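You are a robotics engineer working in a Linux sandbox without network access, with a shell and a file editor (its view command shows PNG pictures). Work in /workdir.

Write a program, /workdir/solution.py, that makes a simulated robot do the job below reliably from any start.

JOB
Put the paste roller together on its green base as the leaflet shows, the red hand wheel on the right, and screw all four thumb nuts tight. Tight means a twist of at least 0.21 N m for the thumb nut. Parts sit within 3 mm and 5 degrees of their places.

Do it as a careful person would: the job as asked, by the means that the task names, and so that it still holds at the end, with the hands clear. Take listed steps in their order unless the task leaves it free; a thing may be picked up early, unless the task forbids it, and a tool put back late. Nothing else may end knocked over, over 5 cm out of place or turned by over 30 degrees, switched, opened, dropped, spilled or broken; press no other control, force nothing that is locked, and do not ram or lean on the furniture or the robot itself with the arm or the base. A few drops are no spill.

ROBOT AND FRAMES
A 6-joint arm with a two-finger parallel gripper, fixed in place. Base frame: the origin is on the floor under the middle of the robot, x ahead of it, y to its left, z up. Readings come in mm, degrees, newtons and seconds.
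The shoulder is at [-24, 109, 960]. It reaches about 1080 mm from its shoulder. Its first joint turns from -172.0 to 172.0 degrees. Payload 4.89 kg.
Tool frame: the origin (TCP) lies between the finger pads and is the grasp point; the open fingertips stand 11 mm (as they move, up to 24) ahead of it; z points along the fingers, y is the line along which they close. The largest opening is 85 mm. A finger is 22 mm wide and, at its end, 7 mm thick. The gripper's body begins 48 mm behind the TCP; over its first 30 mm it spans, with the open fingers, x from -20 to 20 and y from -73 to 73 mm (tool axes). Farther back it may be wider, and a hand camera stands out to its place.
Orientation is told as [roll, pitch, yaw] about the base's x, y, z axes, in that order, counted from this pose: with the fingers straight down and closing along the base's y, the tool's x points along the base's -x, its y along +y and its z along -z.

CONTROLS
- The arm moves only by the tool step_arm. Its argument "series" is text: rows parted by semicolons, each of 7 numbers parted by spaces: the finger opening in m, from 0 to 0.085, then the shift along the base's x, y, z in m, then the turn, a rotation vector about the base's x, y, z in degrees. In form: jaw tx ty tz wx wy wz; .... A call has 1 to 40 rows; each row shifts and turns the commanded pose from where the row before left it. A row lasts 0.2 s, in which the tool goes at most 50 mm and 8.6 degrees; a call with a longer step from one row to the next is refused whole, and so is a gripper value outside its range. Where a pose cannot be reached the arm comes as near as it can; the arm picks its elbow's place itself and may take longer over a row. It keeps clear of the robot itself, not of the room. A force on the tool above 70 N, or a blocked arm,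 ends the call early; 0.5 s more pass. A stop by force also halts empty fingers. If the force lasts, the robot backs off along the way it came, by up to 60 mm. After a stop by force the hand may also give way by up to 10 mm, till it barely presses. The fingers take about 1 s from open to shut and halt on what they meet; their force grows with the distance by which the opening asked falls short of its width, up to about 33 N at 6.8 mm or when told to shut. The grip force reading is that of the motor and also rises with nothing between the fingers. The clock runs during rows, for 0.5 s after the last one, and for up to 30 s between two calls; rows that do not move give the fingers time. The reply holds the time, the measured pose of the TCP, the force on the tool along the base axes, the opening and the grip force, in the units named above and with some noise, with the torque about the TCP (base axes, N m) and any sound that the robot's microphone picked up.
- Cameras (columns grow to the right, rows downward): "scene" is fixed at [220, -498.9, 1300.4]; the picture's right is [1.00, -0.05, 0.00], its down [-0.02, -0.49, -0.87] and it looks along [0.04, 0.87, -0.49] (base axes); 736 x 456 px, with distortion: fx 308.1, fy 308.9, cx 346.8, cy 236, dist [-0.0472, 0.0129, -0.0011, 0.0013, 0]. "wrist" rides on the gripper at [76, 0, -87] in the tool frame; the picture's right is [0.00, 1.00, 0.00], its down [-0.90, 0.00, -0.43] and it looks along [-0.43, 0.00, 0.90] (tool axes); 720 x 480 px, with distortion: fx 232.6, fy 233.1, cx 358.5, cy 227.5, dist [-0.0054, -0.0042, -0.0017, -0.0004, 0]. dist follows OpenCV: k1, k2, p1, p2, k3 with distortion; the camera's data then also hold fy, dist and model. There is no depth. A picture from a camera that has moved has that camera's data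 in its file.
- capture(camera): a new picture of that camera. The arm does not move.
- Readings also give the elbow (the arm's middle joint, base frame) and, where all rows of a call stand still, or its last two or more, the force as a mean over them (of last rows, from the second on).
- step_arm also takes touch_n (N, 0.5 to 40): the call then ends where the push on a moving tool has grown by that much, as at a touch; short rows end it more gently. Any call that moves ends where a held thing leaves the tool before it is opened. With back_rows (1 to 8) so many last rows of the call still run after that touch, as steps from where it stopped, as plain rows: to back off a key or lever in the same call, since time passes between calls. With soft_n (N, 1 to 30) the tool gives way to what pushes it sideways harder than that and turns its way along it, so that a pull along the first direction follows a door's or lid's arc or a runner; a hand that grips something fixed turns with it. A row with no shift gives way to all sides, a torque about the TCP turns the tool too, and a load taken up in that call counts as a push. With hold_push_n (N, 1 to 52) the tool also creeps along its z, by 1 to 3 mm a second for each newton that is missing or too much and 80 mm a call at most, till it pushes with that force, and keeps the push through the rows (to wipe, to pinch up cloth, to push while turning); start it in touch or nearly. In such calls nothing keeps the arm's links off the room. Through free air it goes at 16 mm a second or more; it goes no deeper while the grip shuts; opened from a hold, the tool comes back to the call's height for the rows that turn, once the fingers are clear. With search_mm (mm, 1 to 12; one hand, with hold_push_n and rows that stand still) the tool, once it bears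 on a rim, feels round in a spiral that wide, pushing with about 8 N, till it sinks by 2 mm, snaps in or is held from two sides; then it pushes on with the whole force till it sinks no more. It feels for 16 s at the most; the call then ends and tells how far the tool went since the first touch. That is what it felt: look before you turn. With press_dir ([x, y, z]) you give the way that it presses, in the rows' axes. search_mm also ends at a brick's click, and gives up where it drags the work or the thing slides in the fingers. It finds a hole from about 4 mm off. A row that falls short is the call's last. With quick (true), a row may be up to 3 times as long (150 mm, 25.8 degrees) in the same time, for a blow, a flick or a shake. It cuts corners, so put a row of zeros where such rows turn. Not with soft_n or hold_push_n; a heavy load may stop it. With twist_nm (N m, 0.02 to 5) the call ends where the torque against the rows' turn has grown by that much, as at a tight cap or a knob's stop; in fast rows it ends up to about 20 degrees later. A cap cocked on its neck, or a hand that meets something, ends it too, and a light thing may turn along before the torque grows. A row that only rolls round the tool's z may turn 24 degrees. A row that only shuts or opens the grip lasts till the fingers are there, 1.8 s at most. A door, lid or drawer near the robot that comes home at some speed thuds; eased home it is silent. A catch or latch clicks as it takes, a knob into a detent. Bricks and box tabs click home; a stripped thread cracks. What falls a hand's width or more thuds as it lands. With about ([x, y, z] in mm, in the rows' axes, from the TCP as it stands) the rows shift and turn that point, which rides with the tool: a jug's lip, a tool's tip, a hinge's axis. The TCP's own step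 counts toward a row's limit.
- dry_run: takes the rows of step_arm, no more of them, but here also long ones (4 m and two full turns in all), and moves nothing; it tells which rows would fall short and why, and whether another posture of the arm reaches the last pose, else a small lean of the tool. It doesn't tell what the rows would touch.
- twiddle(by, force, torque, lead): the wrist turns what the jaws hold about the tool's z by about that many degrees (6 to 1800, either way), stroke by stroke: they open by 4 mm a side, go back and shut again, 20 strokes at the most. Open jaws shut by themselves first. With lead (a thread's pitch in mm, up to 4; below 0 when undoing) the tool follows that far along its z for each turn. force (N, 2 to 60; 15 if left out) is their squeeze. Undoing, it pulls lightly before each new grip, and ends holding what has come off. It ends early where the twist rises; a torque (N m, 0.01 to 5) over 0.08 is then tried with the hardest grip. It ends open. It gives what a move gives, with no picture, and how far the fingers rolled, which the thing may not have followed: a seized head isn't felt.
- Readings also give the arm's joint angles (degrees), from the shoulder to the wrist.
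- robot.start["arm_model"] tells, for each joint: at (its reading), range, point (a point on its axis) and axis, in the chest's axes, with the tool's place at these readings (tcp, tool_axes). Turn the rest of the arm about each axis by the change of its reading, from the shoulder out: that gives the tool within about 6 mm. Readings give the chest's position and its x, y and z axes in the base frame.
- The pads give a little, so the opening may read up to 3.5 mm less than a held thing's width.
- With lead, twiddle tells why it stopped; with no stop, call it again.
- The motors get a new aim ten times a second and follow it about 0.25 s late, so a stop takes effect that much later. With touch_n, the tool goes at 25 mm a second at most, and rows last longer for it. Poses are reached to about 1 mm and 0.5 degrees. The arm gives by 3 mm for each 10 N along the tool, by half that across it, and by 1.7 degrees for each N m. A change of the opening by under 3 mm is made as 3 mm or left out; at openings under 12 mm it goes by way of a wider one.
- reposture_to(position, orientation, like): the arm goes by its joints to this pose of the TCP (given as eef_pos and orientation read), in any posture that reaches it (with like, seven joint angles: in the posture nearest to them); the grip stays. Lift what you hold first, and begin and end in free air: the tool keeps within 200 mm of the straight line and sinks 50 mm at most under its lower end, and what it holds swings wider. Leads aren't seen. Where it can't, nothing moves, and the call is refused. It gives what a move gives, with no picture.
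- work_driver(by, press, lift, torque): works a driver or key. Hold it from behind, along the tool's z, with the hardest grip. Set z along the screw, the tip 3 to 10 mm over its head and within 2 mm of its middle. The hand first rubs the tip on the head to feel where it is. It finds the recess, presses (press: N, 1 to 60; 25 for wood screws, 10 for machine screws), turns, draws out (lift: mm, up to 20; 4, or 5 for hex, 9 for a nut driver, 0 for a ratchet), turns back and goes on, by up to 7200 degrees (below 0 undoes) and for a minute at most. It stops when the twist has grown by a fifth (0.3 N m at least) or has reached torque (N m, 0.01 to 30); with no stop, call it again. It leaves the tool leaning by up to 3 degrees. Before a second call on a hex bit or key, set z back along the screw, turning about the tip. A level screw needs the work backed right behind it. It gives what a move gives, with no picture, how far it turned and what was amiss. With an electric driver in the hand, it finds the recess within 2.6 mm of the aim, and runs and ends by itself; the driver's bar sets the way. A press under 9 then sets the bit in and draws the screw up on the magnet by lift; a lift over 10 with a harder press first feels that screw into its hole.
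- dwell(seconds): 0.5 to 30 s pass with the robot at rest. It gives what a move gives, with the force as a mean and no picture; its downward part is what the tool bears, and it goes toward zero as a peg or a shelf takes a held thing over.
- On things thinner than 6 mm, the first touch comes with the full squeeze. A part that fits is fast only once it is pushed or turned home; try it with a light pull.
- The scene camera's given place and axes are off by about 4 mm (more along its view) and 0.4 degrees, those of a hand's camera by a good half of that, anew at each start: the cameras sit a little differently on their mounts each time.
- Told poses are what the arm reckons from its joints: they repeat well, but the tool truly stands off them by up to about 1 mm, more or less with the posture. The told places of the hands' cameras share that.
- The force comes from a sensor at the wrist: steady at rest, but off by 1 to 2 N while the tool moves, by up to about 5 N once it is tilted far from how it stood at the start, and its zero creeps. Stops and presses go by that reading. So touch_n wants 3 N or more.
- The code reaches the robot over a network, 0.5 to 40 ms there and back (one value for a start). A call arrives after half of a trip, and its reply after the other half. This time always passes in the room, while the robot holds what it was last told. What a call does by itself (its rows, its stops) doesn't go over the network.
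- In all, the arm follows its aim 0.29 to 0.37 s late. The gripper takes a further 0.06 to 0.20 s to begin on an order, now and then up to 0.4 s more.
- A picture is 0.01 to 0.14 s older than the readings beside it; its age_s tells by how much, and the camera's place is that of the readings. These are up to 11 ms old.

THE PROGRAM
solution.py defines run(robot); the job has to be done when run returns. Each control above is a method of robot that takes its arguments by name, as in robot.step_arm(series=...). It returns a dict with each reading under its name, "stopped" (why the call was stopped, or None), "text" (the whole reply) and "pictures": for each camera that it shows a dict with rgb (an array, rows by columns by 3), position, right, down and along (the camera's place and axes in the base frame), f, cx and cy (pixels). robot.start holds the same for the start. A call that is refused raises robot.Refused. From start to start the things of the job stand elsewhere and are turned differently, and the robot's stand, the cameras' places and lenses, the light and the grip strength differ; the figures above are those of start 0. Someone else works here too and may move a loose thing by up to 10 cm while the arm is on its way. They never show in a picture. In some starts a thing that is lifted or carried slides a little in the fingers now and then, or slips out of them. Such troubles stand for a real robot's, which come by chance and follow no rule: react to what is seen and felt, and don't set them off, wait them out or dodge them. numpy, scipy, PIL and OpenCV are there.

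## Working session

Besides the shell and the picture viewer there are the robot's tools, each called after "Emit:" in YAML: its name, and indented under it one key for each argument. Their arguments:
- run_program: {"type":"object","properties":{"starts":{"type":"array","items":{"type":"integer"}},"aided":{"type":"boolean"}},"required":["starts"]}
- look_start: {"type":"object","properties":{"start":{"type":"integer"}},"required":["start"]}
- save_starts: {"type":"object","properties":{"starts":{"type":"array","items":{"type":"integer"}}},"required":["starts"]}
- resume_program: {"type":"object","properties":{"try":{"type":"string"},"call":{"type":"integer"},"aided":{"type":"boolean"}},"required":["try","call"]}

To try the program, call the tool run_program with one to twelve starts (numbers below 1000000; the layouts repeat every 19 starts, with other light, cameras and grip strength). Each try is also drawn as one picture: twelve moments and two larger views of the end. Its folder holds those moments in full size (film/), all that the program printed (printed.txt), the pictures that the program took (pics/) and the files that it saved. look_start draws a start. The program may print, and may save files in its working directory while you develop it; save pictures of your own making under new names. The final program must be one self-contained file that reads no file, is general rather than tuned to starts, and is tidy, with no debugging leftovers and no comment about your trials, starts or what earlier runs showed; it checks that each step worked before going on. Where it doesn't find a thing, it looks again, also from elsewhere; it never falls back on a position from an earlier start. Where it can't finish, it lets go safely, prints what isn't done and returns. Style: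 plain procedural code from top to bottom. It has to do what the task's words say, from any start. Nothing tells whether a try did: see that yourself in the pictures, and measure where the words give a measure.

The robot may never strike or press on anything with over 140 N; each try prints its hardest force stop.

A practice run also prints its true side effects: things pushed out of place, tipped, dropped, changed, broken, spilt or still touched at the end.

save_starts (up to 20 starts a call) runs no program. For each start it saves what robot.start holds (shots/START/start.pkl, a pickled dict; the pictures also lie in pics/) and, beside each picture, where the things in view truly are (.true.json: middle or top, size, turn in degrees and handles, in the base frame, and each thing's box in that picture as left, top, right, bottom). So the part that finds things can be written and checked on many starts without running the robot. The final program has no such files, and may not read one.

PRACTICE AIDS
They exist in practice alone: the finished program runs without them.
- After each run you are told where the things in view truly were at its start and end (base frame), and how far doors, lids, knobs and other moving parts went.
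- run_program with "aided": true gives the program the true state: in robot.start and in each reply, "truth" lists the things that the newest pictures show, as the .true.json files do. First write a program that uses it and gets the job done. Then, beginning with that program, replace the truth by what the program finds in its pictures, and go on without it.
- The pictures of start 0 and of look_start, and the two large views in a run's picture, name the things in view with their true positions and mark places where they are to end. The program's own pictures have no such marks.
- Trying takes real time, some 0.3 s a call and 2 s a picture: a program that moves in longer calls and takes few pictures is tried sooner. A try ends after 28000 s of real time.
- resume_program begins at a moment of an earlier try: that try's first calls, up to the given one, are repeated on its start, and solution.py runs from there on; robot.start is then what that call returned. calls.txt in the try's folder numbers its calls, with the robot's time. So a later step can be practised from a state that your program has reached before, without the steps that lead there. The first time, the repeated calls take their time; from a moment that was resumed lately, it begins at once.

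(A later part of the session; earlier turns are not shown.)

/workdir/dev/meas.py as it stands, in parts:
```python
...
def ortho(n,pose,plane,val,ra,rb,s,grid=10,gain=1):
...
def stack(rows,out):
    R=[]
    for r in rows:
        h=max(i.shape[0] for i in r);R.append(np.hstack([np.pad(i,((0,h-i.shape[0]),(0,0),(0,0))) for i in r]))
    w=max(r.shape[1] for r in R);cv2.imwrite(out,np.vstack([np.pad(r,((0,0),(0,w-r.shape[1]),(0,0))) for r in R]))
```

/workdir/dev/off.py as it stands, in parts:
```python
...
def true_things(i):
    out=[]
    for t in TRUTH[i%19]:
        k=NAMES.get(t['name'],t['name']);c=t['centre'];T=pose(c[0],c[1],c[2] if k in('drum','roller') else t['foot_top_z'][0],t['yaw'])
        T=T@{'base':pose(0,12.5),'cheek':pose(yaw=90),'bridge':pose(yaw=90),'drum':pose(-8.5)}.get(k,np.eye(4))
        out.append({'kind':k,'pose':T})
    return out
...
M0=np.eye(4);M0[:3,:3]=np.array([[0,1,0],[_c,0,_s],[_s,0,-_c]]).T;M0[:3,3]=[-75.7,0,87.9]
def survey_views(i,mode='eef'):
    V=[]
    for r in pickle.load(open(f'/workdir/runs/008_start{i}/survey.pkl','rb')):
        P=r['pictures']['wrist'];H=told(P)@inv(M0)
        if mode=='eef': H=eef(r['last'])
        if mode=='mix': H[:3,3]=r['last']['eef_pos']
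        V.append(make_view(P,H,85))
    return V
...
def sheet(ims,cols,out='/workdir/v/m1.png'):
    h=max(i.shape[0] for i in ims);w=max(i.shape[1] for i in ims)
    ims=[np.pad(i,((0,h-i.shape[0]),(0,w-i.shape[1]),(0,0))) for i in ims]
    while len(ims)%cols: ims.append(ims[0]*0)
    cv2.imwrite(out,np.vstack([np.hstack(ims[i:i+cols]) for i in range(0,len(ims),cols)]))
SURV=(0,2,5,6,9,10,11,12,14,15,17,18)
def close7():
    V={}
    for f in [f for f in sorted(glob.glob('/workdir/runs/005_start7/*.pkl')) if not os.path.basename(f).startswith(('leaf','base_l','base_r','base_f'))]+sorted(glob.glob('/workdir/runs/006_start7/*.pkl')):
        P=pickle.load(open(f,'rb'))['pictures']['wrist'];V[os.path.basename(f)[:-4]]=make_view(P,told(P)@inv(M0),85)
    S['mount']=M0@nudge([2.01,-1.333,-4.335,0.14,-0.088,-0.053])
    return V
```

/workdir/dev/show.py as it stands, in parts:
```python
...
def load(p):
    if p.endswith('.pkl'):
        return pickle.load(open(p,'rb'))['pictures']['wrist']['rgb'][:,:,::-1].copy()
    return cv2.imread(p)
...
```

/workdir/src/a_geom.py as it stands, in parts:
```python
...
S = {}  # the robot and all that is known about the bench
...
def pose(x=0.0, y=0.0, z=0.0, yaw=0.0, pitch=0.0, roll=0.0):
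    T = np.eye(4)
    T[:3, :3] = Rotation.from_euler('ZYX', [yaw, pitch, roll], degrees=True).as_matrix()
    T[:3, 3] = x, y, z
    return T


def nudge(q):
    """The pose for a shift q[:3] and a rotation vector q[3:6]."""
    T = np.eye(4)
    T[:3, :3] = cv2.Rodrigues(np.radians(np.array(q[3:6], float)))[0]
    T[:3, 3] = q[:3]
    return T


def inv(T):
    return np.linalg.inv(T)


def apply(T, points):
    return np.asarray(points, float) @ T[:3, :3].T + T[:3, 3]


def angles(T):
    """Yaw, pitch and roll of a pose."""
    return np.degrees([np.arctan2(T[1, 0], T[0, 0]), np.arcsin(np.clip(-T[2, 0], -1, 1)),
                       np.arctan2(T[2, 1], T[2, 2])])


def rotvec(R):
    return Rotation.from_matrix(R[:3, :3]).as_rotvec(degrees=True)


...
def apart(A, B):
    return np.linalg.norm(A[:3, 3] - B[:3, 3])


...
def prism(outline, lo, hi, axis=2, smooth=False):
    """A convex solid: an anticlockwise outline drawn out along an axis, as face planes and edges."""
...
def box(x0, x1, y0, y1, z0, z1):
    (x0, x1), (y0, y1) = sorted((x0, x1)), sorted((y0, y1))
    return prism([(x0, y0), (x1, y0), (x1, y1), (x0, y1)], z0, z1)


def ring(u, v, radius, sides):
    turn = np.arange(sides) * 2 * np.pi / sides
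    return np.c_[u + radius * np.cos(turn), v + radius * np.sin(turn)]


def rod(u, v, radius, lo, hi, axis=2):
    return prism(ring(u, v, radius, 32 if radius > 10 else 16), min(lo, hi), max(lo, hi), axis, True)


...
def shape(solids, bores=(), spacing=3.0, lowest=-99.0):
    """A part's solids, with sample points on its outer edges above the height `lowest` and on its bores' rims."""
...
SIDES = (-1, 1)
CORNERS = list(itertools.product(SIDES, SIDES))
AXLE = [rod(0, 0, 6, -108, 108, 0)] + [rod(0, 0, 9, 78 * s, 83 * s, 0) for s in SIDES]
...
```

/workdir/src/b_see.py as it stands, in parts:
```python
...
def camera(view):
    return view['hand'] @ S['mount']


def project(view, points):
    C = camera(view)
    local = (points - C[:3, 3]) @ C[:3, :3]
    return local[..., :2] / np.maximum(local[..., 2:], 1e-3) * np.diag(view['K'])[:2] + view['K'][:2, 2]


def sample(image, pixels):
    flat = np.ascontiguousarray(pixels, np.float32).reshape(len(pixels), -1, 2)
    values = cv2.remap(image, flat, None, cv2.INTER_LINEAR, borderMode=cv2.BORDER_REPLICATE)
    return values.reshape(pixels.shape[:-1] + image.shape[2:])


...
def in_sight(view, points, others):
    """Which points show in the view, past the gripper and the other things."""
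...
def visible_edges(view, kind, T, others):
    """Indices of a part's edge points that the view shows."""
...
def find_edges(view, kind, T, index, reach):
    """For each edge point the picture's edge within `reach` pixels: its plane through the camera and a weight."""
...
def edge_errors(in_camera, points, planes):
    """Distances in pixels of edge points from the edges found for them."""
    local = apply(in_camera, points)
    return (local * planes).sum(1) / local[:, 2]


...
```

View /workdir/v/m1.png

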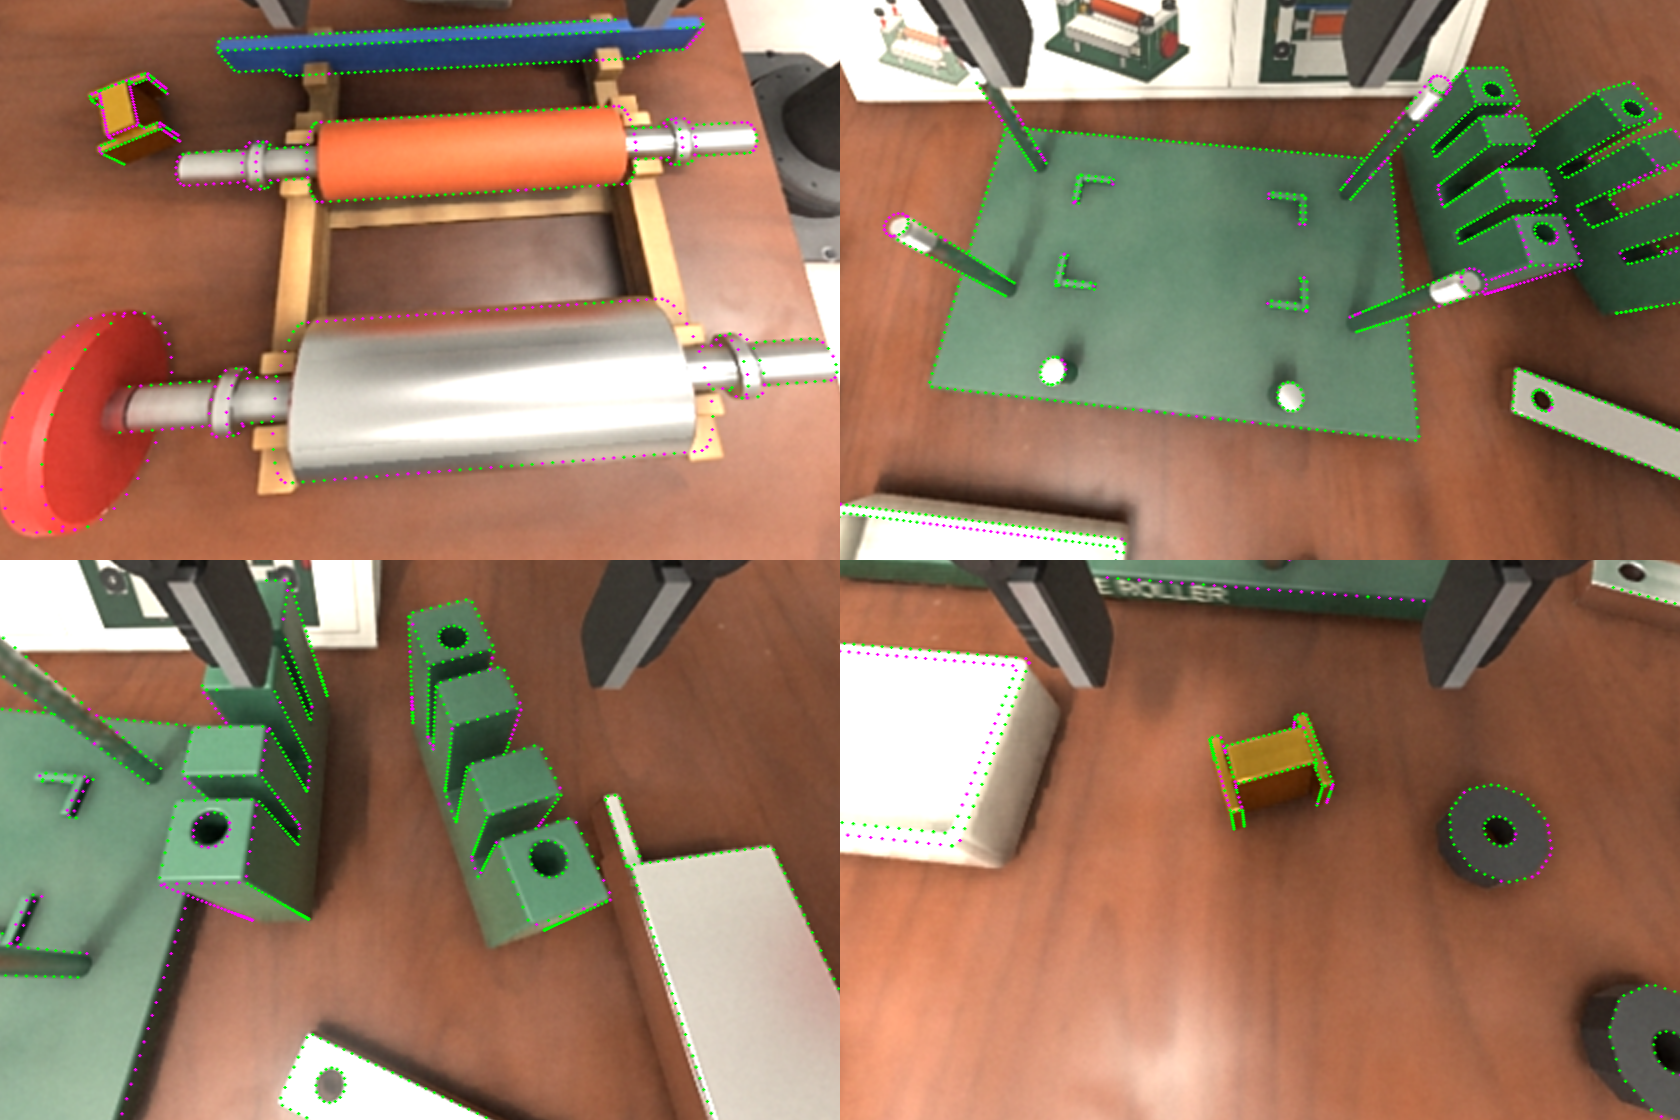

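View /workdir/start0/pics/000_scene.png

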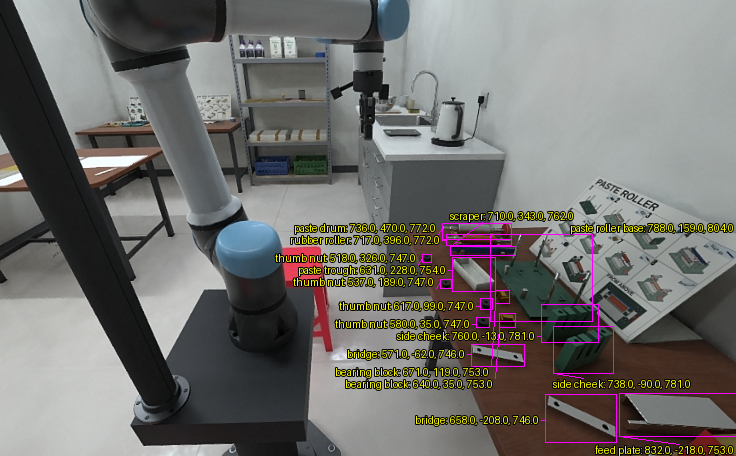

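```bash
cd /workdir/dev; python - <<'E'
import pickle
T=pickle.load(open('all_truth.pkl','rb'))
for t in T[7]: print(t)
E
cat > t2.py <<'E'
from meas import *
import off
TT=pickle.load(open('tt7.pkl','rb'))
def P(kind,n=0,z=None):
    T=[t for t in TT if t['kind']==kind][n]['pose'];p=np.r_[T[:3,3],off.angles(T)[0]]
    if z: p[2]=z
    return p
d=P('drum',z=772)
stack([[ortho(n,d,'z',0,(-125,140),(-100,40),5)] for n in ('rack_-90','rack_90')],'/workdir/v/m1.png')
E
python t2.py
```

```text
{'name': 'paste roller base', 'centre': [831.0, 28.0, 804.0], 'size': [250.0, 155.0, 129.0], 'yaw': -96.0, 'tilt': 0, 'foot_top_z': [740.0, 869.0], 'box': [390, 262, 525, 354]}
{'name': 'side cheek', 'centre': [865.0, -132.0, 781.0], 'size': [22.0, 104.0, 82.0], 'yaw': -89.0, 'tilt': 0, 'foot_top_z': [740.0, 822.0], 'box': [375, 287, 390, 347]}
{'name': 'bearing block', 'centre': [831.0, 257.0, 753.0], 'size': [30.0, 24.0, 25.0], 'yaw': 117.0, 'tilt': 0, 'foot_top_z': [740.0, 765.0], 'box': [536, 288, 555, 304]}
{'name': 'bridge', 'centre': [745.0, -193.0, 746.0], 'size': [22.0, 104.0, 12.0], 'yaw': 158.0, 'tilt': 0, 'foot_top_z': [740.0, 752.0], 'box': [331, 252, 379, 276]}
{'name': 'side cheek', 'centre': [856.0, -210.0, 781.0], 'size': [22.0, 104.0, 82.0], 'yaw': -73.0, 'tilt': 0, 'foot_top_z': [740.0, 822.0], 'box': [334, 284, 358, 344]}
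{'name': 'bearing block', 'centre': [676.0, -18.0, 753.0], 'size': [30.0, 24.0, 25.0], 'yaw': -73.0, 'tilt': 0, 'foot_top_z': [740.0, 765.0], 'box': [430, 229, 449, 246]}
{'name': 'bridge', 'centre': [626.0, -184.0, 746.0], 'size': [22.0, 104.0, 12.0], 'yaw': -63.0, 'tilt': 0, 'foot_top_z': [740.0, 752.0], 'box': [342, 188, 375, 238]}
{'name': 'paste trough', 'centre': [684.0, 121.0, 754.0], 'size': [130.0, 58.0, 28.0], 'yaw': -96.0, 'tilt': 0, 'foot_top_z': [740.0, 768.0], 'box': [469, 223, 545, 259]}
{'name': 'feed plate', 'centre': [760.0, -304.0, 753.0], 'size': [208.0, 56.0, 27.0], 'yaw': 8.0, 'tilt': 0, 'foot_top_z': [740.0, 767.0], 'box': [282, 226, 326, 309]}
{'name': 'paste drum', 'centre': [687.0, 355.0, 772.0], 'size': [233.0, 55.0, 55.0], 'yaw': 4.0, 'tilt': 0, 'foot_top_z': [744.0, 800.0], 'box': [586, 190, 653, 300]}
{'name': 'rubber roller', 'centre': [684.0, 279.0, 772.0], 'size': [216.0, 30.0, 30.0], 'yaw': 4.0, 'tilt': 0, 'foot_top_z': [757.0, 787.0], 'box': [567, 193, 613, 289]}
{'name': 'scraper', 'centre': [687.0, 225.0, 762.0], 'size': [208.0, 6.0, 24.0], 'yaw': 4.0, 'tilt': 0, 'foot_top_z': [750.0, 774.0], 'box': [540, 195, 581, 288]}
{'name': 'thumb nut', 'centre': [605.0, 165.0, 747.0], 'size': [28.0, 28.0, 15.0], 'yaw': -123.0, 'tilt': 0, 'foot_top_z': [740.0, 755.0], 'box': [528, 197, 547, 213]}
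{'name': 'thumb nut', 'centre': [588.0, 108.0, 747.0], 'size': [28.0, 28.0, 15.0], 'yaw': 64.0, 'tilt': 0, 'foot_top_z': [740.0, 755.0], 'box': [502, 188, 520, 204]}
{'name': 'thumb nut', 'centre': [604.0, -111.0, 747.0], 'size': [28.0, 28.0, 15.0], 'yaw': -17.0, 'tilt': 0, 'foot_top_z': [740.0, 755.0], 'box': [390, 196, 404, 212]}
{'name': 'thumb nut', 'centre': [657.0, -83.0, 747.0], 'size': [28.0, 28.0, 15.0], 'yaw': -96.0, 'tilt': 0, 'foot_top_z': [740.0, 755.0], 'box': [401, 222, 416, 236]}
```

View /workdir/v/m1.png

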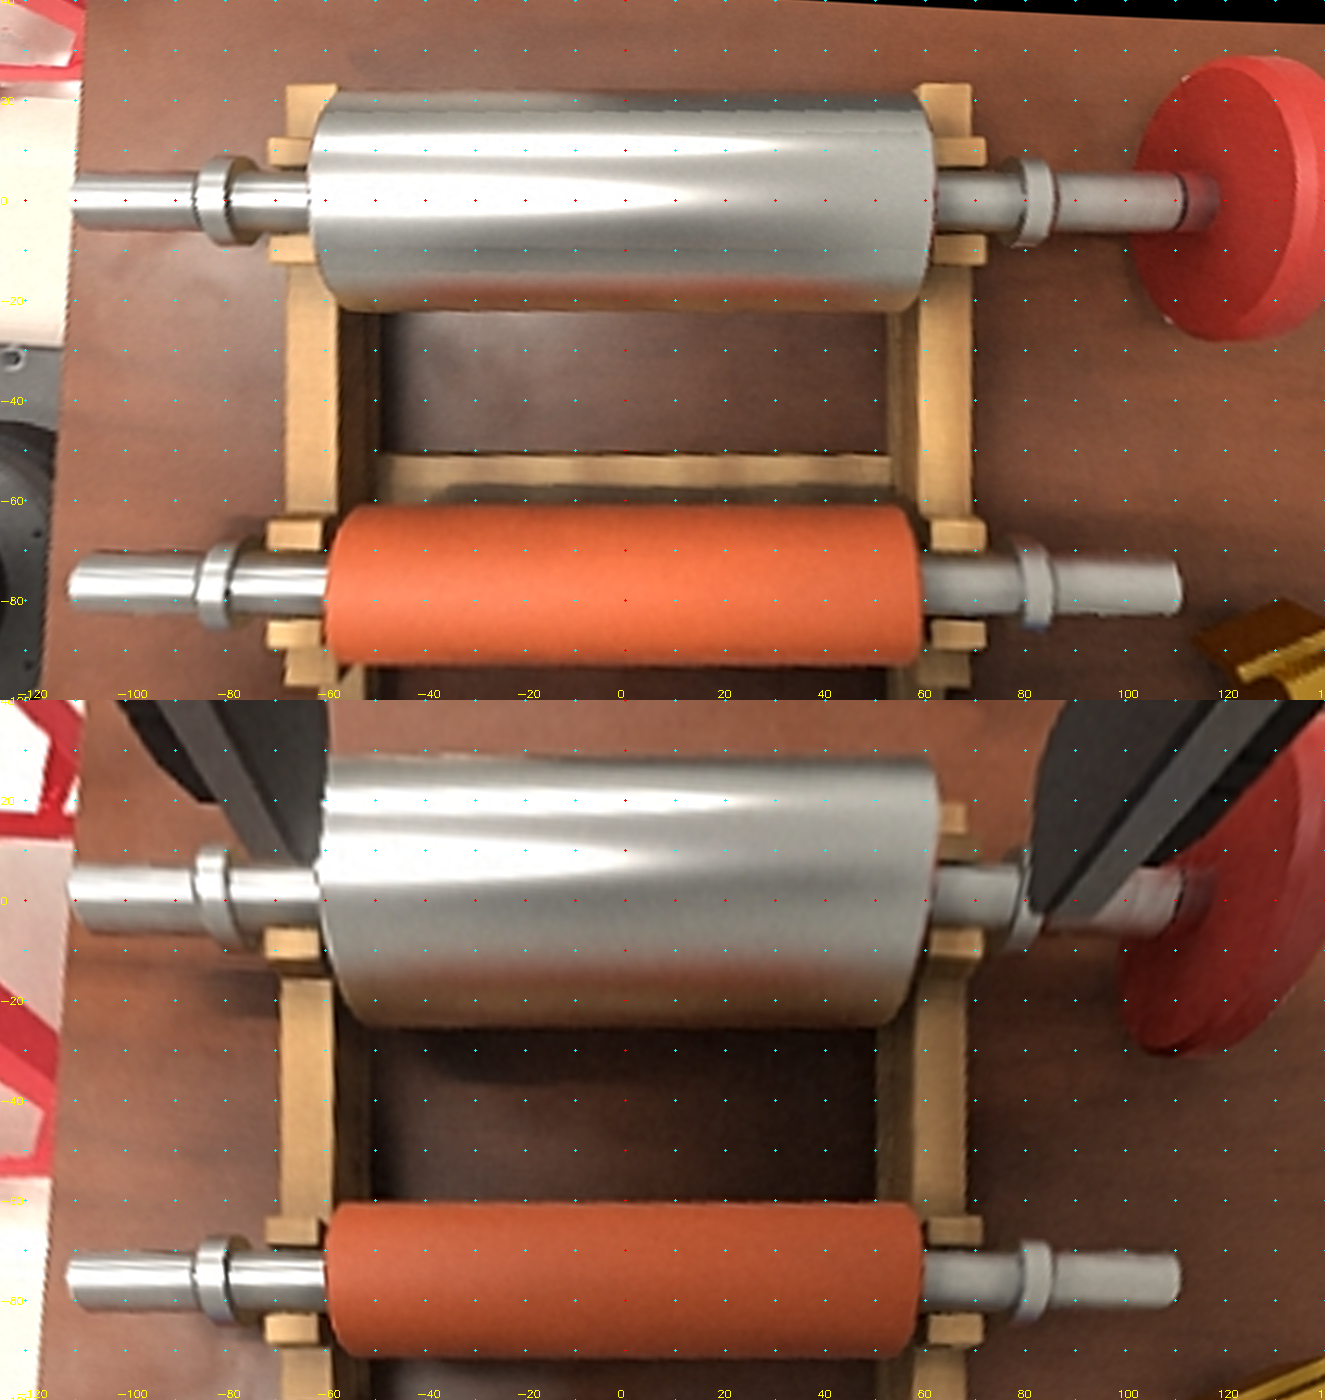

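```bash
cd /workdir/dev; cat > t3.py <<'E'
from off import *
V=close7();TT=pickle.load(open('tt7.pkl','rb'))
def axle(p): return [rod(0,0,p['sr'],-p['sl'],p['sl'],0)]+[rod(0,0,p['cr'],p['c0']*s,p['c1']*s,0) for s in SIDES]
G={'drum':(lambda p:shape([rod(0,0,p['r'],-p['l'],p['l'],0),rod(0,0,p['wr'],p['w0'],p['w1'],0),rod(0,0,p['sr'],p['sl'],p['w0'],0)]+axle(p)),dict(r=22,l=55,wr=27.5,w0=115,w1=125,sr=6,sl=108,cr=9,c0=78,c1=83)),
'roller':(lambda p:shape([rod(0,0,p['r'],-p['l'],p['l'],0)]+axle(p)),dict(r=15,l=55,sr=6,sl=108,cr=9,c0=78,c1=83)),
'base':(lambda p:shape([box(-p['w'],p['w'],p['y0'],p['y1'],0,p['h'])]+[rod(p['sx']*a,p['sy']*b,p['sr'],p['h'],p['st']) for a,b in CORNERS]+[rod(p['px']*s,p['py'],p['pr'],p['h'],p['pt']) for s in SIDES]
 +[box(p['gx0']*a,p['gx1']*a,p['gyl']*b,p['gy1']*b,p['h'],p['gh']) for a,b in CORNERS]+[box(p['gxl']*a,p['gx1']*a,p['gy0']*b,p['gy1']*b,p['h'],p['gh']) for a,b in CORNERS],spacing=3,lowest=11),
 dict(w=125,y0=-90,y1=65,h=14,sx=95,sy=38,sr=4,st=129,px=55,py=-76.5,pr=6,pt=44,gx0=66.5,gx1=69.5,gy0=30.5,gy1=33.5,gh=19,gxl=48,gyl=16)),
'trough':(lambda p:shape([box(-p['x'],p['x'],(p['y']-p['t'])*s,p['y']*s,0,p['h']) for s in SIDES]+[box((p['x']-p['t'])*s,p['x']*s,-p['y'],p['y'],0,p['h']) for s in SIDES]+[box(-p['x'],p['x'],-p['y'],p['y'],0,3)],lowest=p['h']-1),dict(x=65,y=29,t=2.5,h=28)),
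'cheek':(lambda p:shape([box(-p['x'],p['x'],-p['y'],p['y'],0,p['f0'])]+[box(p['m']*s,p['x']*s,-p['y'],p['y'],0,p['f1']) for s in SIDES]+[box(a*s,b*s,-p['y'],p['y'],0,p['h']) for s in SIDES for a,b in ((p['m'],p['n0']),(p['n1'],p['x']))],[(p['bx']*s,0,p['h'],p['br'],1) for s in SIDES],lowest=10),dict(x=52,y=11,f0=30,f1=36,m=6.6,n0=22.4,n1=29.6,h=82,bx=38,br=4.8)),
'block':(lambda p:shape([box(-p['x'],p['x'],-p['y'],p['y'],0,p['h'])]+[box(p['x']*s,p['x1']*s,-p['y1'],p['y1'],4,p['h1']) for s in SIDES],spacing=1.5,lowest=6),dict(x=11.6,y=6,h=25,x1=14.8,y1=12,h1=21)),
'bridge':(lambda p:shape([box(-p['x'],p['x'],-p['y'],p['y'],0,p['h'])],[(p['bx']*s,0,p['h'],p['br'],1) for s in SIDES],lowest=p['h']-.5),dict(x=52,y=11,h=12,bx=38,br=4.9)),
'nut':(lambda p:shape([prism(ring(0,0,p['r'],10),0,p['h'])],[(0,0,p['h'],p['br'],1)],spacing=2,lowest=p['h']-.5),dict(r=14.3,h=15,br=4.3)),
'scraper':(lambda p:shape([box(-p['x0'],p['x0'],-p['y'],p['y'],0,p['z']),box(-p['x1'],p['x1'],-p['y'],p['y'],p['z'],p['h'])]),dict(x0=83,x1=104,y=3,z=6,h=24)),
'feed plate':(lambda p:shape([box(-83,83,p['y0'],p['y1'],0,p['h']),box(-p['x1'],p['x1'],p['y0'],p['y1'],6,p['h']),box(-p['x'],p['x'],p['ya'],p['yb'],p['h'],p['t']),box(-p['x'],p['x'],p['ya'],-24,0,p['h'])],lowest=p['h']-.5),dict(y0=22,y1=28,x1=104,h=24,x=75,ya=-28,yb=28,t=27)),
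}
def score(kind):
    tot=0;n=0
    for t in TT:
        if t['kind']!=kind: continue
        for v in t['vs']:
            idx=visible_edges(v,kind,t['pose'],[o for o in TT if o is not t and apart(o['pose'],t['pose'])<200])
            if len(idx)<3: continue
            pl,w=find_edges(v,kind,t['pose'],idx,2.5);e=edge_errors(inv(camera(v))@t['pose'],SHAPES[kind]['points'][idx],pl)
            tot+=(w*np.exp(-(e/0.7)**2)).sum();n+=len(e)
    return tot/n
for t in TT: t['vs']=[v for v in V.values() if apart(camera(v),t['pose'])<(270 if t['kind']=='base' else 220)]
for kind in sys.argv[1:]:
    g,p=G[kind]
    for it in range(3):
        SHAPES[kind]=g(p)
        for t in TT:
            if t['kind']==kind:
                t['pose'][2,3]={'drum':772,'roller':772,'scraper':750}.get(kind,740)+0.1
                t['pose']=fit(kind,t['pose'],t['vs'],[9,9,.001 if kind not in('drum','roller') else 3,.01,.01,9],[o for o in TT if o is not t])[0]
        for k in p:
            ds=np.array([-2,-1,0,1,2])*(0.8,0.4,0.2)[it];sc=[]
            for d in ds: SHAPES[kind]=g({**p,k:p[k]+d});sc.append(score(kind))
            p[k]=round(float(p[k]+ds[np.argmax(sc)]),2)
    print(kind,round(max(sc),3),p,[t['pose'][2,3].round(1) for t in TT if t['kind']==kind],flush=True)
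E
(python t3.py base cheek nut & python t3.py drum roller trough block bridge scraper 'feed plate'; wait)
```

```text
drum 0.577 {'r': 22.0, 'l': 54.8, 'wr': 26.1, 'w0': 114.4, 'w1': 125.4, 'sr': 6.0, 'sl': 106.8, 'cr': 7.0, 'c0': 77.2, 'c1': 83.4} [np.float64(771.8)]
roller 0.591 {'r': 15.0, 'l': 54.8, 'sr': 5.8, 'sl': 107.2, 'cr': 7.6, 'c0': 77.0, 'c1': 82.2} [np.float64(772.2)]
trough 0.596 {'x': 64.8, 'y': 28.8, 't': 2.7, 'h': 28.0} [np.float64(740.1)]
block 0.669 {'x': 11.6, 'y': 6.0, 'h': 25.2, 'x1': 15.0, 'y1': 11.8, 'h1': 21.2} [np.float64(740.1), np.float64(740.1)]
bridge 0.662 {'x': 52.0, 'y': 11.0, 'h': 12.0, 'bx': 38.0, 'br': 4.7} [np.float64(740.1), np.float64(740.1)]
scraper 0.686 {'x0': 83.0, 'x1': 103.8, 'y': 3.0, 'z': 5.8, 'h': 24.0} [np.float64(750.1)]
feed plate 0.82 {'y0': 22.2, 'y1': 28.0, 'x1': 103.8, 'h': 23.8, 'x': 74.6, 'ya': -27.6, 'yb': 28.0, 't': 26.8} [np.float64(740.1)]
base 0.62 {'w': 125.2, 'y0': -89.4, 'y1': 65.0, 'h': 14.6, 'sx': 95.2, 'sy': 38.0, 'sr': 4.0, 'st': 127.8, 'px': 55.2, 'py': -77.3, 'pr': 6.0, 'pt': 45.0, 'gx0': 65.1, 'gx1': 69.9, 'gy0': 29.5, 'gy1': 32.7, 'gh': 17.0, 'gxl': 47.8, 'gyl': 15.8} [np.float64(740.1)]
cheek 0.723 {'x': 52.0, 'y': 10.6, 'f0': 30.2, 'f1': 38.0, 'm': 6.6, 'n0': 22.6, 'n1': 30.0, 'h': 81.8, 'bx': 38.0, 'br': 4.8} [np.float64(740.1), np.float64(740.1)]
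nut 0.75 {'r': 14.1, 'h': 15.6, 'br': 4.1} [np.float64(740.1), np.float64(740.1), np.float64(740.1), np.float64(740.1)]
```

```bash
cd /workdir; python - <<'E'
s=open('src/a_geom.py').read()
i=s.index("AXLE =")
s=s[:i]+'''AXLE = [rod(0, 0, 6, -107.6, 107.6, 0)] + [rod(0, 0, 8.5, 78 * s, 82.6 * s, 0) for s in SIDES]
SHAPES = {
    'base': shape([box(-125, 125, -89.6, 65, 0, 14)]
                  + [rod(95 * a, 38 * b, 4, 14, 128.4) for a, b in CORNERS]
                  + [rod(55 * s, -77, 6, 14, 45) for s in SIDES], spacing=4, lowest=13),
    'trough': shape([box(-65, 65, 26.3 * s, 29 * s, 0, 28) for s in SIDES]
                    + [box(62.3 * s, 65 * s, -29, 29, 0, 28) for s in SIDES] + [box(-65, 65, -29, 29, 0, 3)], lowest=27),
    'cheek': shape([box(-6.6, 6.6, -11, 11, 0, 30)] + [box(22.4 * s, 29.6 * s, -11, 11, 0, 37) for s in SIDES]
                   + [box(a * s, b * s, -11, 11, 0, 82) for s in SIDES for a, b in ((6.6, 22.4), (29.6, 52))],
                   [(38 * s, 0, 82, 4.8, 1) for s in SIDES], lowest=10),
    'feed plate': shape([box(-83, 83, 22, 28, 0, 6), box(-104, 104, 22, 28, 6, 24), box(-75, 75, -28, 28, 24, 27),
                         box(-75, 75, -28, -24, 0, 24)], lowest=23.5),
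    'scraper': shape([box(-83, 83, -3, 3, 0, 6), box(-104, 104, -3, 3, 6, 24)]),
    'drum': shape([rod(0, 0, 22, -55, 55, 0), rod(0, 0, 27, 115, 125, 0), rod(0, 0, 6, 107.6, 115, 0)] + AXLE),
    'block': shape([box(-11.7, 11.7, -6, 6, 0, 25)] + [box(11.7 * s, 15 * s, -12, 12, 4, 21) for s in SIDES],
                   spacing=1.5, lowest=6),
    'roller': shape([rod(0, 0, 15, -55, 55, 0)] + AXLE),
    'bridge': shape([box(-52, 52, -11, 11, 0, 12)], [(38 * s, 0, 12, 4.8, 1) for s in SIDES], lowest=11.5),
    'nut': shape([prism(ring(0, 0, 14.2, 10), 0, 15.3)], [(0, 0, 15.3, 4.2, 1)], spacing=2, lowest=14.5),
}
'''
open('src/a_geom.py','w').write(s)
s=open('dev/off.py').read()
s=s.replace("'drum':pose(-8.5)}","'drum':pose(-8.5),'nut':pose(yaw=18)}")
open('dev/off.py','w').write(s)
E
cd dev; cat > t4.py <<'E'
from off import *
def calibrate(views,things,extra=False):
    """mount + table z + part poses"""
    for reach in (5,3,2,1.5):
        found=[]
        for k,t in enumerate(things):
            for v in views:
                if apart(camera(v),t['pose'])>380: continue
                idx=visible_edges(v,t['kind'],t['pose'],[o for o in things if o is not t and apart(o['pose'],t['pose'])<200])[::2]
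                if len(idx)>3: found.append((k,inv(v['hand']),SHAPES[t['kind']]['points'][idx],*find_edges(v,t['kind'],t['pose'],idx,reach)))
        def state(q): return S['mount']@nudge(q[:6]),[t['pose']@nudge([*q[7+3*k:9+3*k],q[6],0,0,q[9+3*k]]) for k,t in enumerate(things)]
        def res(q):
            M,P=state(q);Mi=inv(M)
            return np.concatenate([w*edge_errors(Mi@H@P[k],pts,pl) for k,H,pts,pl,w in found]+[q*0.05])
        r=least_squares(res,np.zeros(7+3*len(things)),loss='cauchy',f_scale=reach/4,max_nfev=12)
        S['mount'],P=state(r.x)
        for t,p in zip(things,P): t['pose']=p
    return r.cost/len(r.fun),len(r.fun)
for i in map(int,sys.argv[1:]):
  for mode in ('eef','mix','cam'):
    t0=time.time();V=survey_views(i,mode);TT=true_things(i);S['mount']=M0.copy()
    use=[t for t in TT if t['kind'] in('base','cheek','bridge','feed plate')]
    c=calibrate(V[1:],use);D=inv(M0)@S['mount']
    T0=[t for t in true_things(i) if t['kind'] in('base','cheek','bridge','feed plate')]
    d=np.array([a['pose'][:3,3]-b['pose'][:3,3] for a,b in zip(use,T0)])
    print(i,mode,round(c[0]*1000,2),c[1],D[:3,3],rotvec(D),'off',d.mean(0),d.std(0)[:2],round(time.time()-t0,1),flush=True)
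    pickle.dump((S['mount'],d.mean(0)),open(f'cal_{i}_{mode}.pkl','wb'))
E
(OMP_NUM_THREADS=1 python t4.py 0 2 5 6 9 10 > o1.txt & OMP_NUM_THREADS=1 python t4.py 11 12 14 15 17 18 > o2.txt; wait); cat o1.txt o2.txt
```

```text
0 eef 50.8 2351 [ 0.85 -1.2  -4.56] [ 0.24 -0.01 -0.05] off [-0.56  0.29  1.59] [1.51 0.59] 0.7
0 mix 51.93 2354 [ 0.82 -1.46 -4.32] [ 0.2  -0.01 -0.02] off [-0.86  0.33  1.33] [2.16 0.61] 0.7
0 cam 51.52 2352 [ 0.72 -1.1  -4.88] [ 0.22  0.03 -0.05] off [-0.44 -0.08  2.07] [2.4  0.57] 0.7
2 eef 47.18 1923 [ 1.27  2.77 -0.65] [0.2  0.09 0.12] off [-1.19 -0.07 -0.04] [0.19 0.23] 0.6
2 mix 46.11 1862 [ 1.44  2.91 -0.64] [0.22 0.01 0.23] off [-1.19 -0.19 -0.08] [0.26 0.22] 0.6
2 cam 46.24 1860 [ 1.38  3.51 -1.54] [0.23 0.02 0.18] off [-0.3   0.08  0.9 ] [0.18 0.21] 0.6
5 eef 44.75 2193 [-1.04 -1.47 -1.71] [0.14 0.11 0.01] off [-0.55 -0.16 -0.35] [0.43 0.32] 0.6
5 mix 44.57 2180 [-1.02 -1.68 -1.62] [0.07 0.11 0.02] off [-0.58 -0.36 -0.38] [0.42 0.3 ] 0.5
5 cam 45.4 2177 [-0.98 -1.28 -2.5 ] [ 0.08  0.09 -0.01] off [-1.49 -0.31  0.44] [0.46 0.25] 0.5
6 eef 56.94 1547 [-3.41 -1.    0.38] [ 0.03  0.01 -0.06] off [-0.48  0.59 -0.17] [0.29 0.43] 0.6
6 mix 55.91 1546 [-3.29 -0.88  0.05] [ 0.02  0.02 -0.18] off [-0.36  0.65  0.33] [0.22 0.45] 0.6
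6 cam 56.63 1539 [-3.28 -0.41 -0.36] [ 0.02  0.05 -0.16] off [-0.08 -0.35  1.26] [0.24 0.36] 0.7
9 eef 46.46 1770 [-0.46  1.17  1.51] [ 0.07  0.08 -0.12] off [-0.61 -0.12  0.16] [0.37 0.14] 0.5
9 mix 44.88 1771 [-0.43  0.97  1.66] [ 0.05  0.07 -0.07] off [-0.74 -0.3  -0.06] [0.36 0.18] 0.5
9 cam 44.94 1770 [-0.53  1.59  0.86] [ 0.06  0.09 -0.11] off [-0.25  0.73  1.07] [0.26 0.22] 0.5
10 eef 50.63 2257 [ 1.4  -0.91 -5.64] [-0.   0.4 -0.2] off [-0.49  0.03  0.47] [0.36 0.19] 0.7
10 mix 50.79 2256 [ 1.4  -1.08 -5.43] [-0.03  0.4  -0.2 ] off [-0.42  0.03  0.36] [0.31 0.22] 0.6
10 cam 50.33 2254 [ 1.27 -0.62 -6.33] [-0.02  0.41 -0.22] off [-0.36 -1.16  1.55] [0.28 0.2 ] 0.6
11 eef 51.05 1685 [ 0.86 -1.26 -1.62] [-0.1   0.    0.05] off [-0.06  1.35  0.73] [0.35 0.62] 0.6
11 mix 50.89 1688 [ 1.15 -1.03 -1.29] [-0.04 -0.1   0.18] off [0.08 1.29 0.55] [0.42 0.61] 0.5
11 cam 51.6 1683 [ 0.79 -0.69 -2.19] [-0.06  0.    0.12] off [-0.69  1.39  1.85] [0.48 0.63] 0.5
12 eef 50.26 2164 [-0.18  1.47  2.66] [0.2  0.01 0.08] off [-0.18 -0.08 -0.17] [0.45 0.31] 0.6
12 mix 49.6 2163 [-0.28  1.3   2.56] [0.14 0.07 0.05] off [-0.08 -0.25 -0.01] [0.36 0.33] 0.5
12 cam 50.4 2156 [-0.17  2.13  1.12] [0.13 0.04 0.06] off [ 0.83 -0.29  1.69] [0.44 0.33] 0.5
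14 eef 39.82 1510 [0.29 0.26 1.26] [-0.04  0.15 -0.27] off [0.17 0.72 0.35] [0.32 0.43] 0.5
14 mix 41.5 1510 [0.28 0.28 1.26] [-0.04  0.16 -0.29] off [0.07 0.87 0.25] [0.31 0.47] 0.4
14 cam 40.31 1511 [0.09 0.28 1.46] [-0.    0.19 -0.19] off [-0.91  0.4   0.24] [0.5  0.22] 0.4
15 eef 45.98 2053 [0.15 1.07 1.92] [-0.07  0.06 -0.14] off [ 0.06 -0.39  0.4 ] [0.41 0.24] 0.5
15 mix 45.77 2053 [0.2  0.92 1.66] [-0.13  0.02 -0.02] off [-0.34 -0.55  0.54] [0.47 0.23] 0.5
15 cam 46.49 2059 [0.36 1.5  0.76] [-0.11 -0.01 -0.02] off [-1.19  0.5   1.68] [0.49 0.2 ] 0.6
17 eef 42.56 1120 [ 0.37 -0.64 -4.09] [0.06 0.31 0.12] off [-0.09  0.39 -0.6 ] [0.28 0.32] 0.5
17 mix 42.04 1118 [ 0.48 -0.58 -4.18] [0.04 0.26 0.19] off [-0.2   0.31 -0.56] [0.35 0.29] 0.4
17 cam 42.83 1114 [ 0.57 -0.34 -4.93] [0.01 0.22 0.22] off [-0.89  0.35  0.41] [0.71 0.33] 0.4
18 eef 46.68 1723 [ 0.61  1.37 -2.66] [ 0.11 -0.08 -0.14] off [-0.24 -0.25  0.25] [0.46 0.29] 0.6
18 mix 46.02 1723 [ 0.42  1.37 -2.76] [ 0.07 -0.04 -0.17] off [-0.29 -0.23  0.44] [0.43 0.29] 0.5
18 cam 45.35 1722 [ 0.43  1.73 -3.76] [ 0.04 -0.04 -0.19] off [ 0.26 -0.81  1.55] [0.41 0.4 ] 0.5
```

```bash
cd /workdir/dev; cat >> off.py <<'E'
def survey(i):
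    V=survey_views(i);S['mount'],d=pickle.load(open(f'/workdir/dev/cal_{i}_eef.pkl','rb'));TT=true_things(i)
    for t in TT: t['pose'][:3,3]+=d
    S['table']=740+d[2]
    return V,TT
E
cat > t5.py <<'E'
from off import *
import matplotlib;matplotlib.use('Agg');import matplotlib.pyplot as plt
rng=np.random.default_rng(0)
def U(x,y,z,n=40): return np.c_[rng.uniform(*x,n),rng.uniform(*y,n),np.full(n,z)]
TOP={'base':U((-110,110),(-60,55),14),'cheek':np.r_[U((9,20),(-8,8),82,20),U((-20,-9),(-8,8),82,20)],'block':U((-9,9),(-4,4),25),'bridge':U((-28,28),(-8,8),12),'trough':U((-55,55),(-20,20),28),'feed plate':U((-70,70),(-24,24),27),
'scraper':U((-100,100),(-1,1),24),'roller':U((-50,50),(-3,3),15.1),'drum':U((-50,50),(-3,3),22.1),'nut':np.r_[U((7,11),(-3,3),15.4,10),U((-11,-7),(-3,3),15.4,10)]}
COL={'base':'g','cheek':'lime','block':'gold','bridge':'gray','trough':'cyan','feed plate':'purple','scraper':'b','roller':'orange','drum':'pink','nut':'k','table':'brown'}
fig,ax=plt.subplots(4,6,figsize=(24,15));ax=ax.ravel();ALL={}
for n,i in enumerate(SURV):
    V,TT=survey(i);D={k:[] for k in COL};b=TT[0]['pose'][:3,3]
    for v in V[1:]:
        X=U((b[0]-290,b[0]+80),(b[1]-400,b[1]+350),740,1500);X=X[in_sight(v,X,TT)&(np.linalg.norm(X-camera(v)[:3,3],axis=1)<480)];c=sample(v['rgb'],project(v,X));D['table'].append(c[:300]);
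        for t in TT:
            X=apply(t['pose'],TOP[t['kind']]);X=X[in_sight(v,X,[o for o in TT if o is not t])&(np.linalg.norm(X-camera(v)[:3,3],axis=1)<450)]
            if len(X): D[t['kind']].append(sample(v['rgb'],project(v,X)))
    D={k:np.vstack(d) for k,d in D.items() if d};ALL[i]=D;m=np.log(np.median(D['table'],0)+4)
    for k in list(D)[::-1]:
        L=np.log(D[k]+4)-m
        ax[2*n].plot(L[:,0]-L[:,1],L[:,2]-L[:,1],'.',ms=2,color=COL[k]);ax[2*n+1].plot(L[:,0]-L[:,1],L[:,1],'.',ms=2,color=COL[k])
    ax[2*n].set_title('%d %s'%(i,np.median(D['table'],0).round()));ax[2*n].axis([-1.3,0.6,-1.5,1.2]);ax[2*n+1].axis([-1.3,0.6,-1.5,1.6]);ax[2*n].grid();ax[2*n+1].grid()
plt.tight_layout();plt.savefig('/workdir/v/m1.png',dpi=80);pickle.dump(ALL,open('colours.pkl','wb'))
E
python t5.py 2>&1 | tail -3
```

```text
    import matplotlib;matplotlib.use('Agg');import matplotlib.pyplot as plt
    ^^^^^^^^^^^^^^^^^
ModuleNotFoundError: No module named 'matplotlib'
```

View /workdir/v/m1.png

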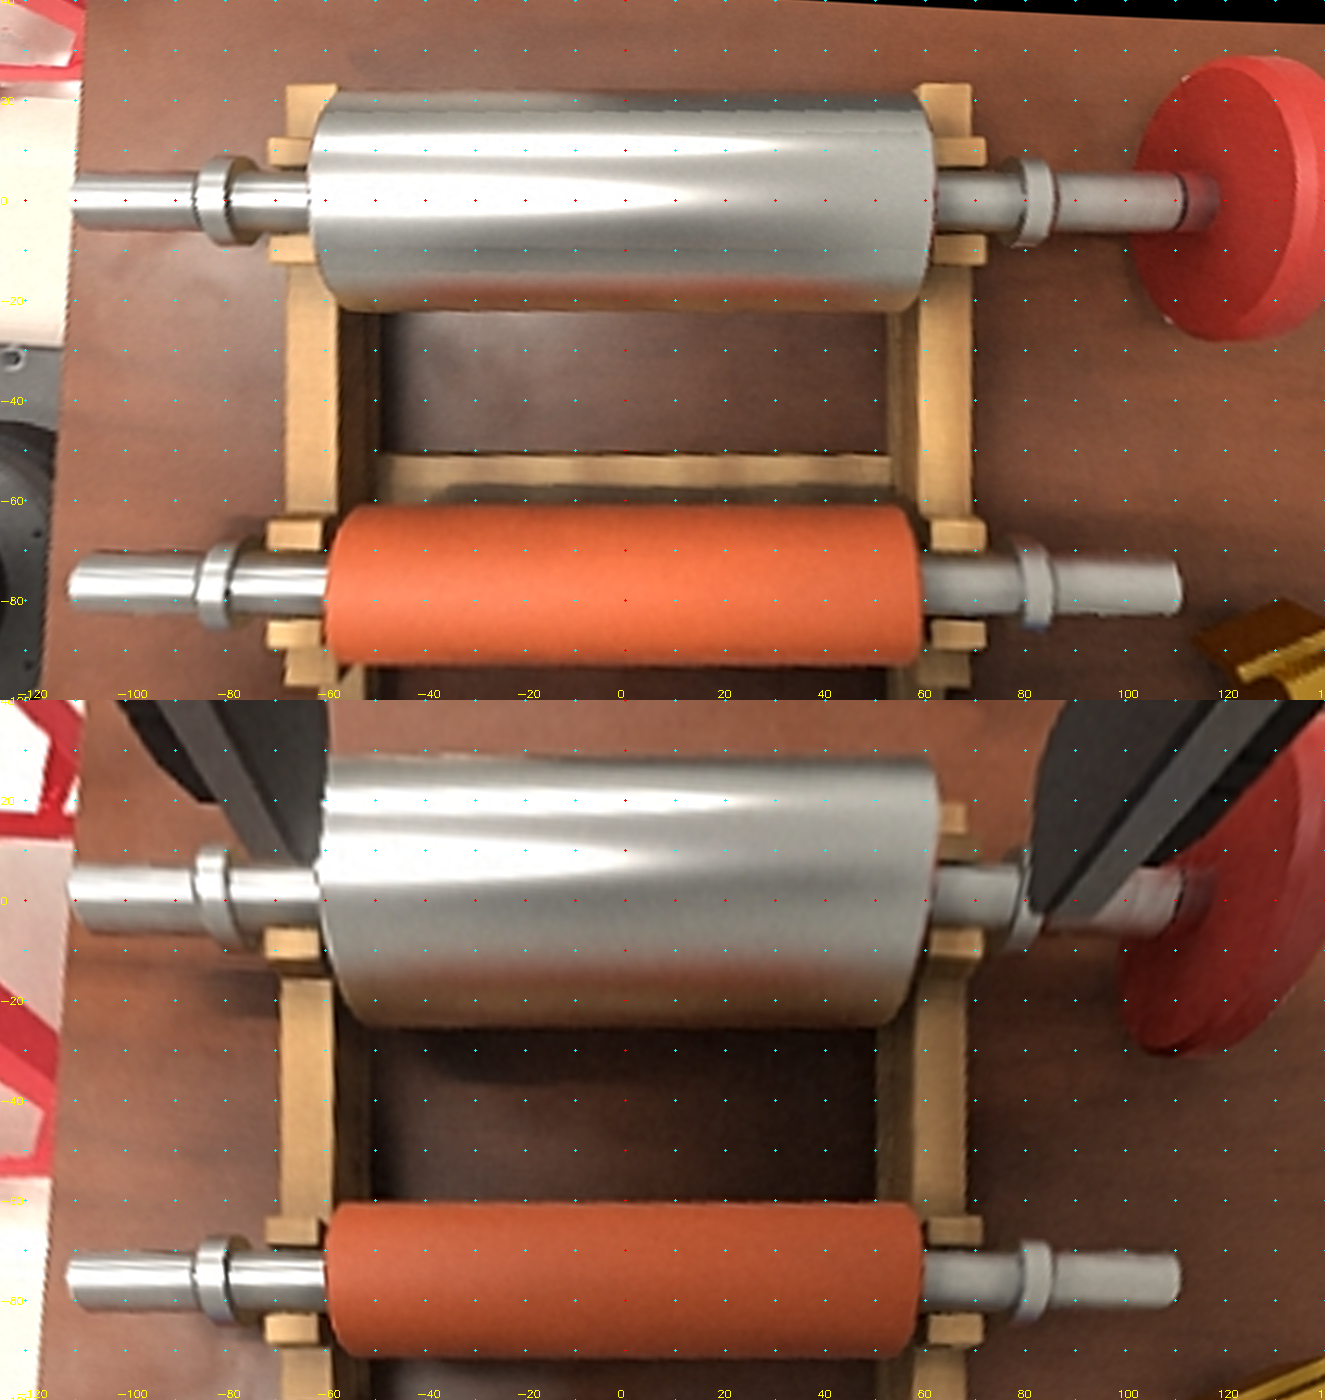

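```bash
cd /workdir/dev; python - <<'E'
s=open('t5.py').read()
s=s.replace("import matplotlib;matplotlib.use('Agg');import matplotlib.pyplot as plt\n","")
s=s[:s.index("COL=")]+"COL={'base':(0,128,0),'cheek':(0,255,0),'block':(0,215,255),'bridge':(128,128,128),'trough':(255,255,0),'feed plate':(160,0,160),'scraper':(255,0,0),'roller':(0,128,255),'drum':(200,190,255),'nut':(0,0,0),'table':(30,50,140)}\nALL={};ims=[]\n"+s[s.index("for n,i in"):s.index("    for k in list(D)")]+'''    a=np.full((300,300,3),255,np.uint8);b=a.copy()
    for im in (a,b):
        for x in (-1,-.5,0,.5): cv2.line(im,(int((x+1.3)*150),0),(int((x+1.3)*150),300),(220,220,220))
        for y in (-1,-.5,0,.5,1): cv2.line(im,(0,int(150-y*100)),(300,int(150-y*100)),(220,220,220))
    for k in list(D)[::-1]:
        for L in np.log(D[k]+4)-m:
            cv2.circle(a,(int((L[0]-L[1]+1.3)*150),int(150-100*(L[2]-L[1]))),1,COL[k],-1);cv2.circle(b,(int((L[0]-L[1]+1.3)*150),int(150-100*L[1])),1,COL[k],-1)
    cv2.putText(a,'%d %s'%(i,np.median(D['table'],0).round()),(4,14),0,0.45,(0,0,0));ims+=[a,b]
sheet(ims,6);pickle.dump(ALL,open('colours.pkl','wb'))
'''
open('t5.py','w').write(s)
E
python t5.py 2>&1 | tail -3
```

```text
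(no output)
```

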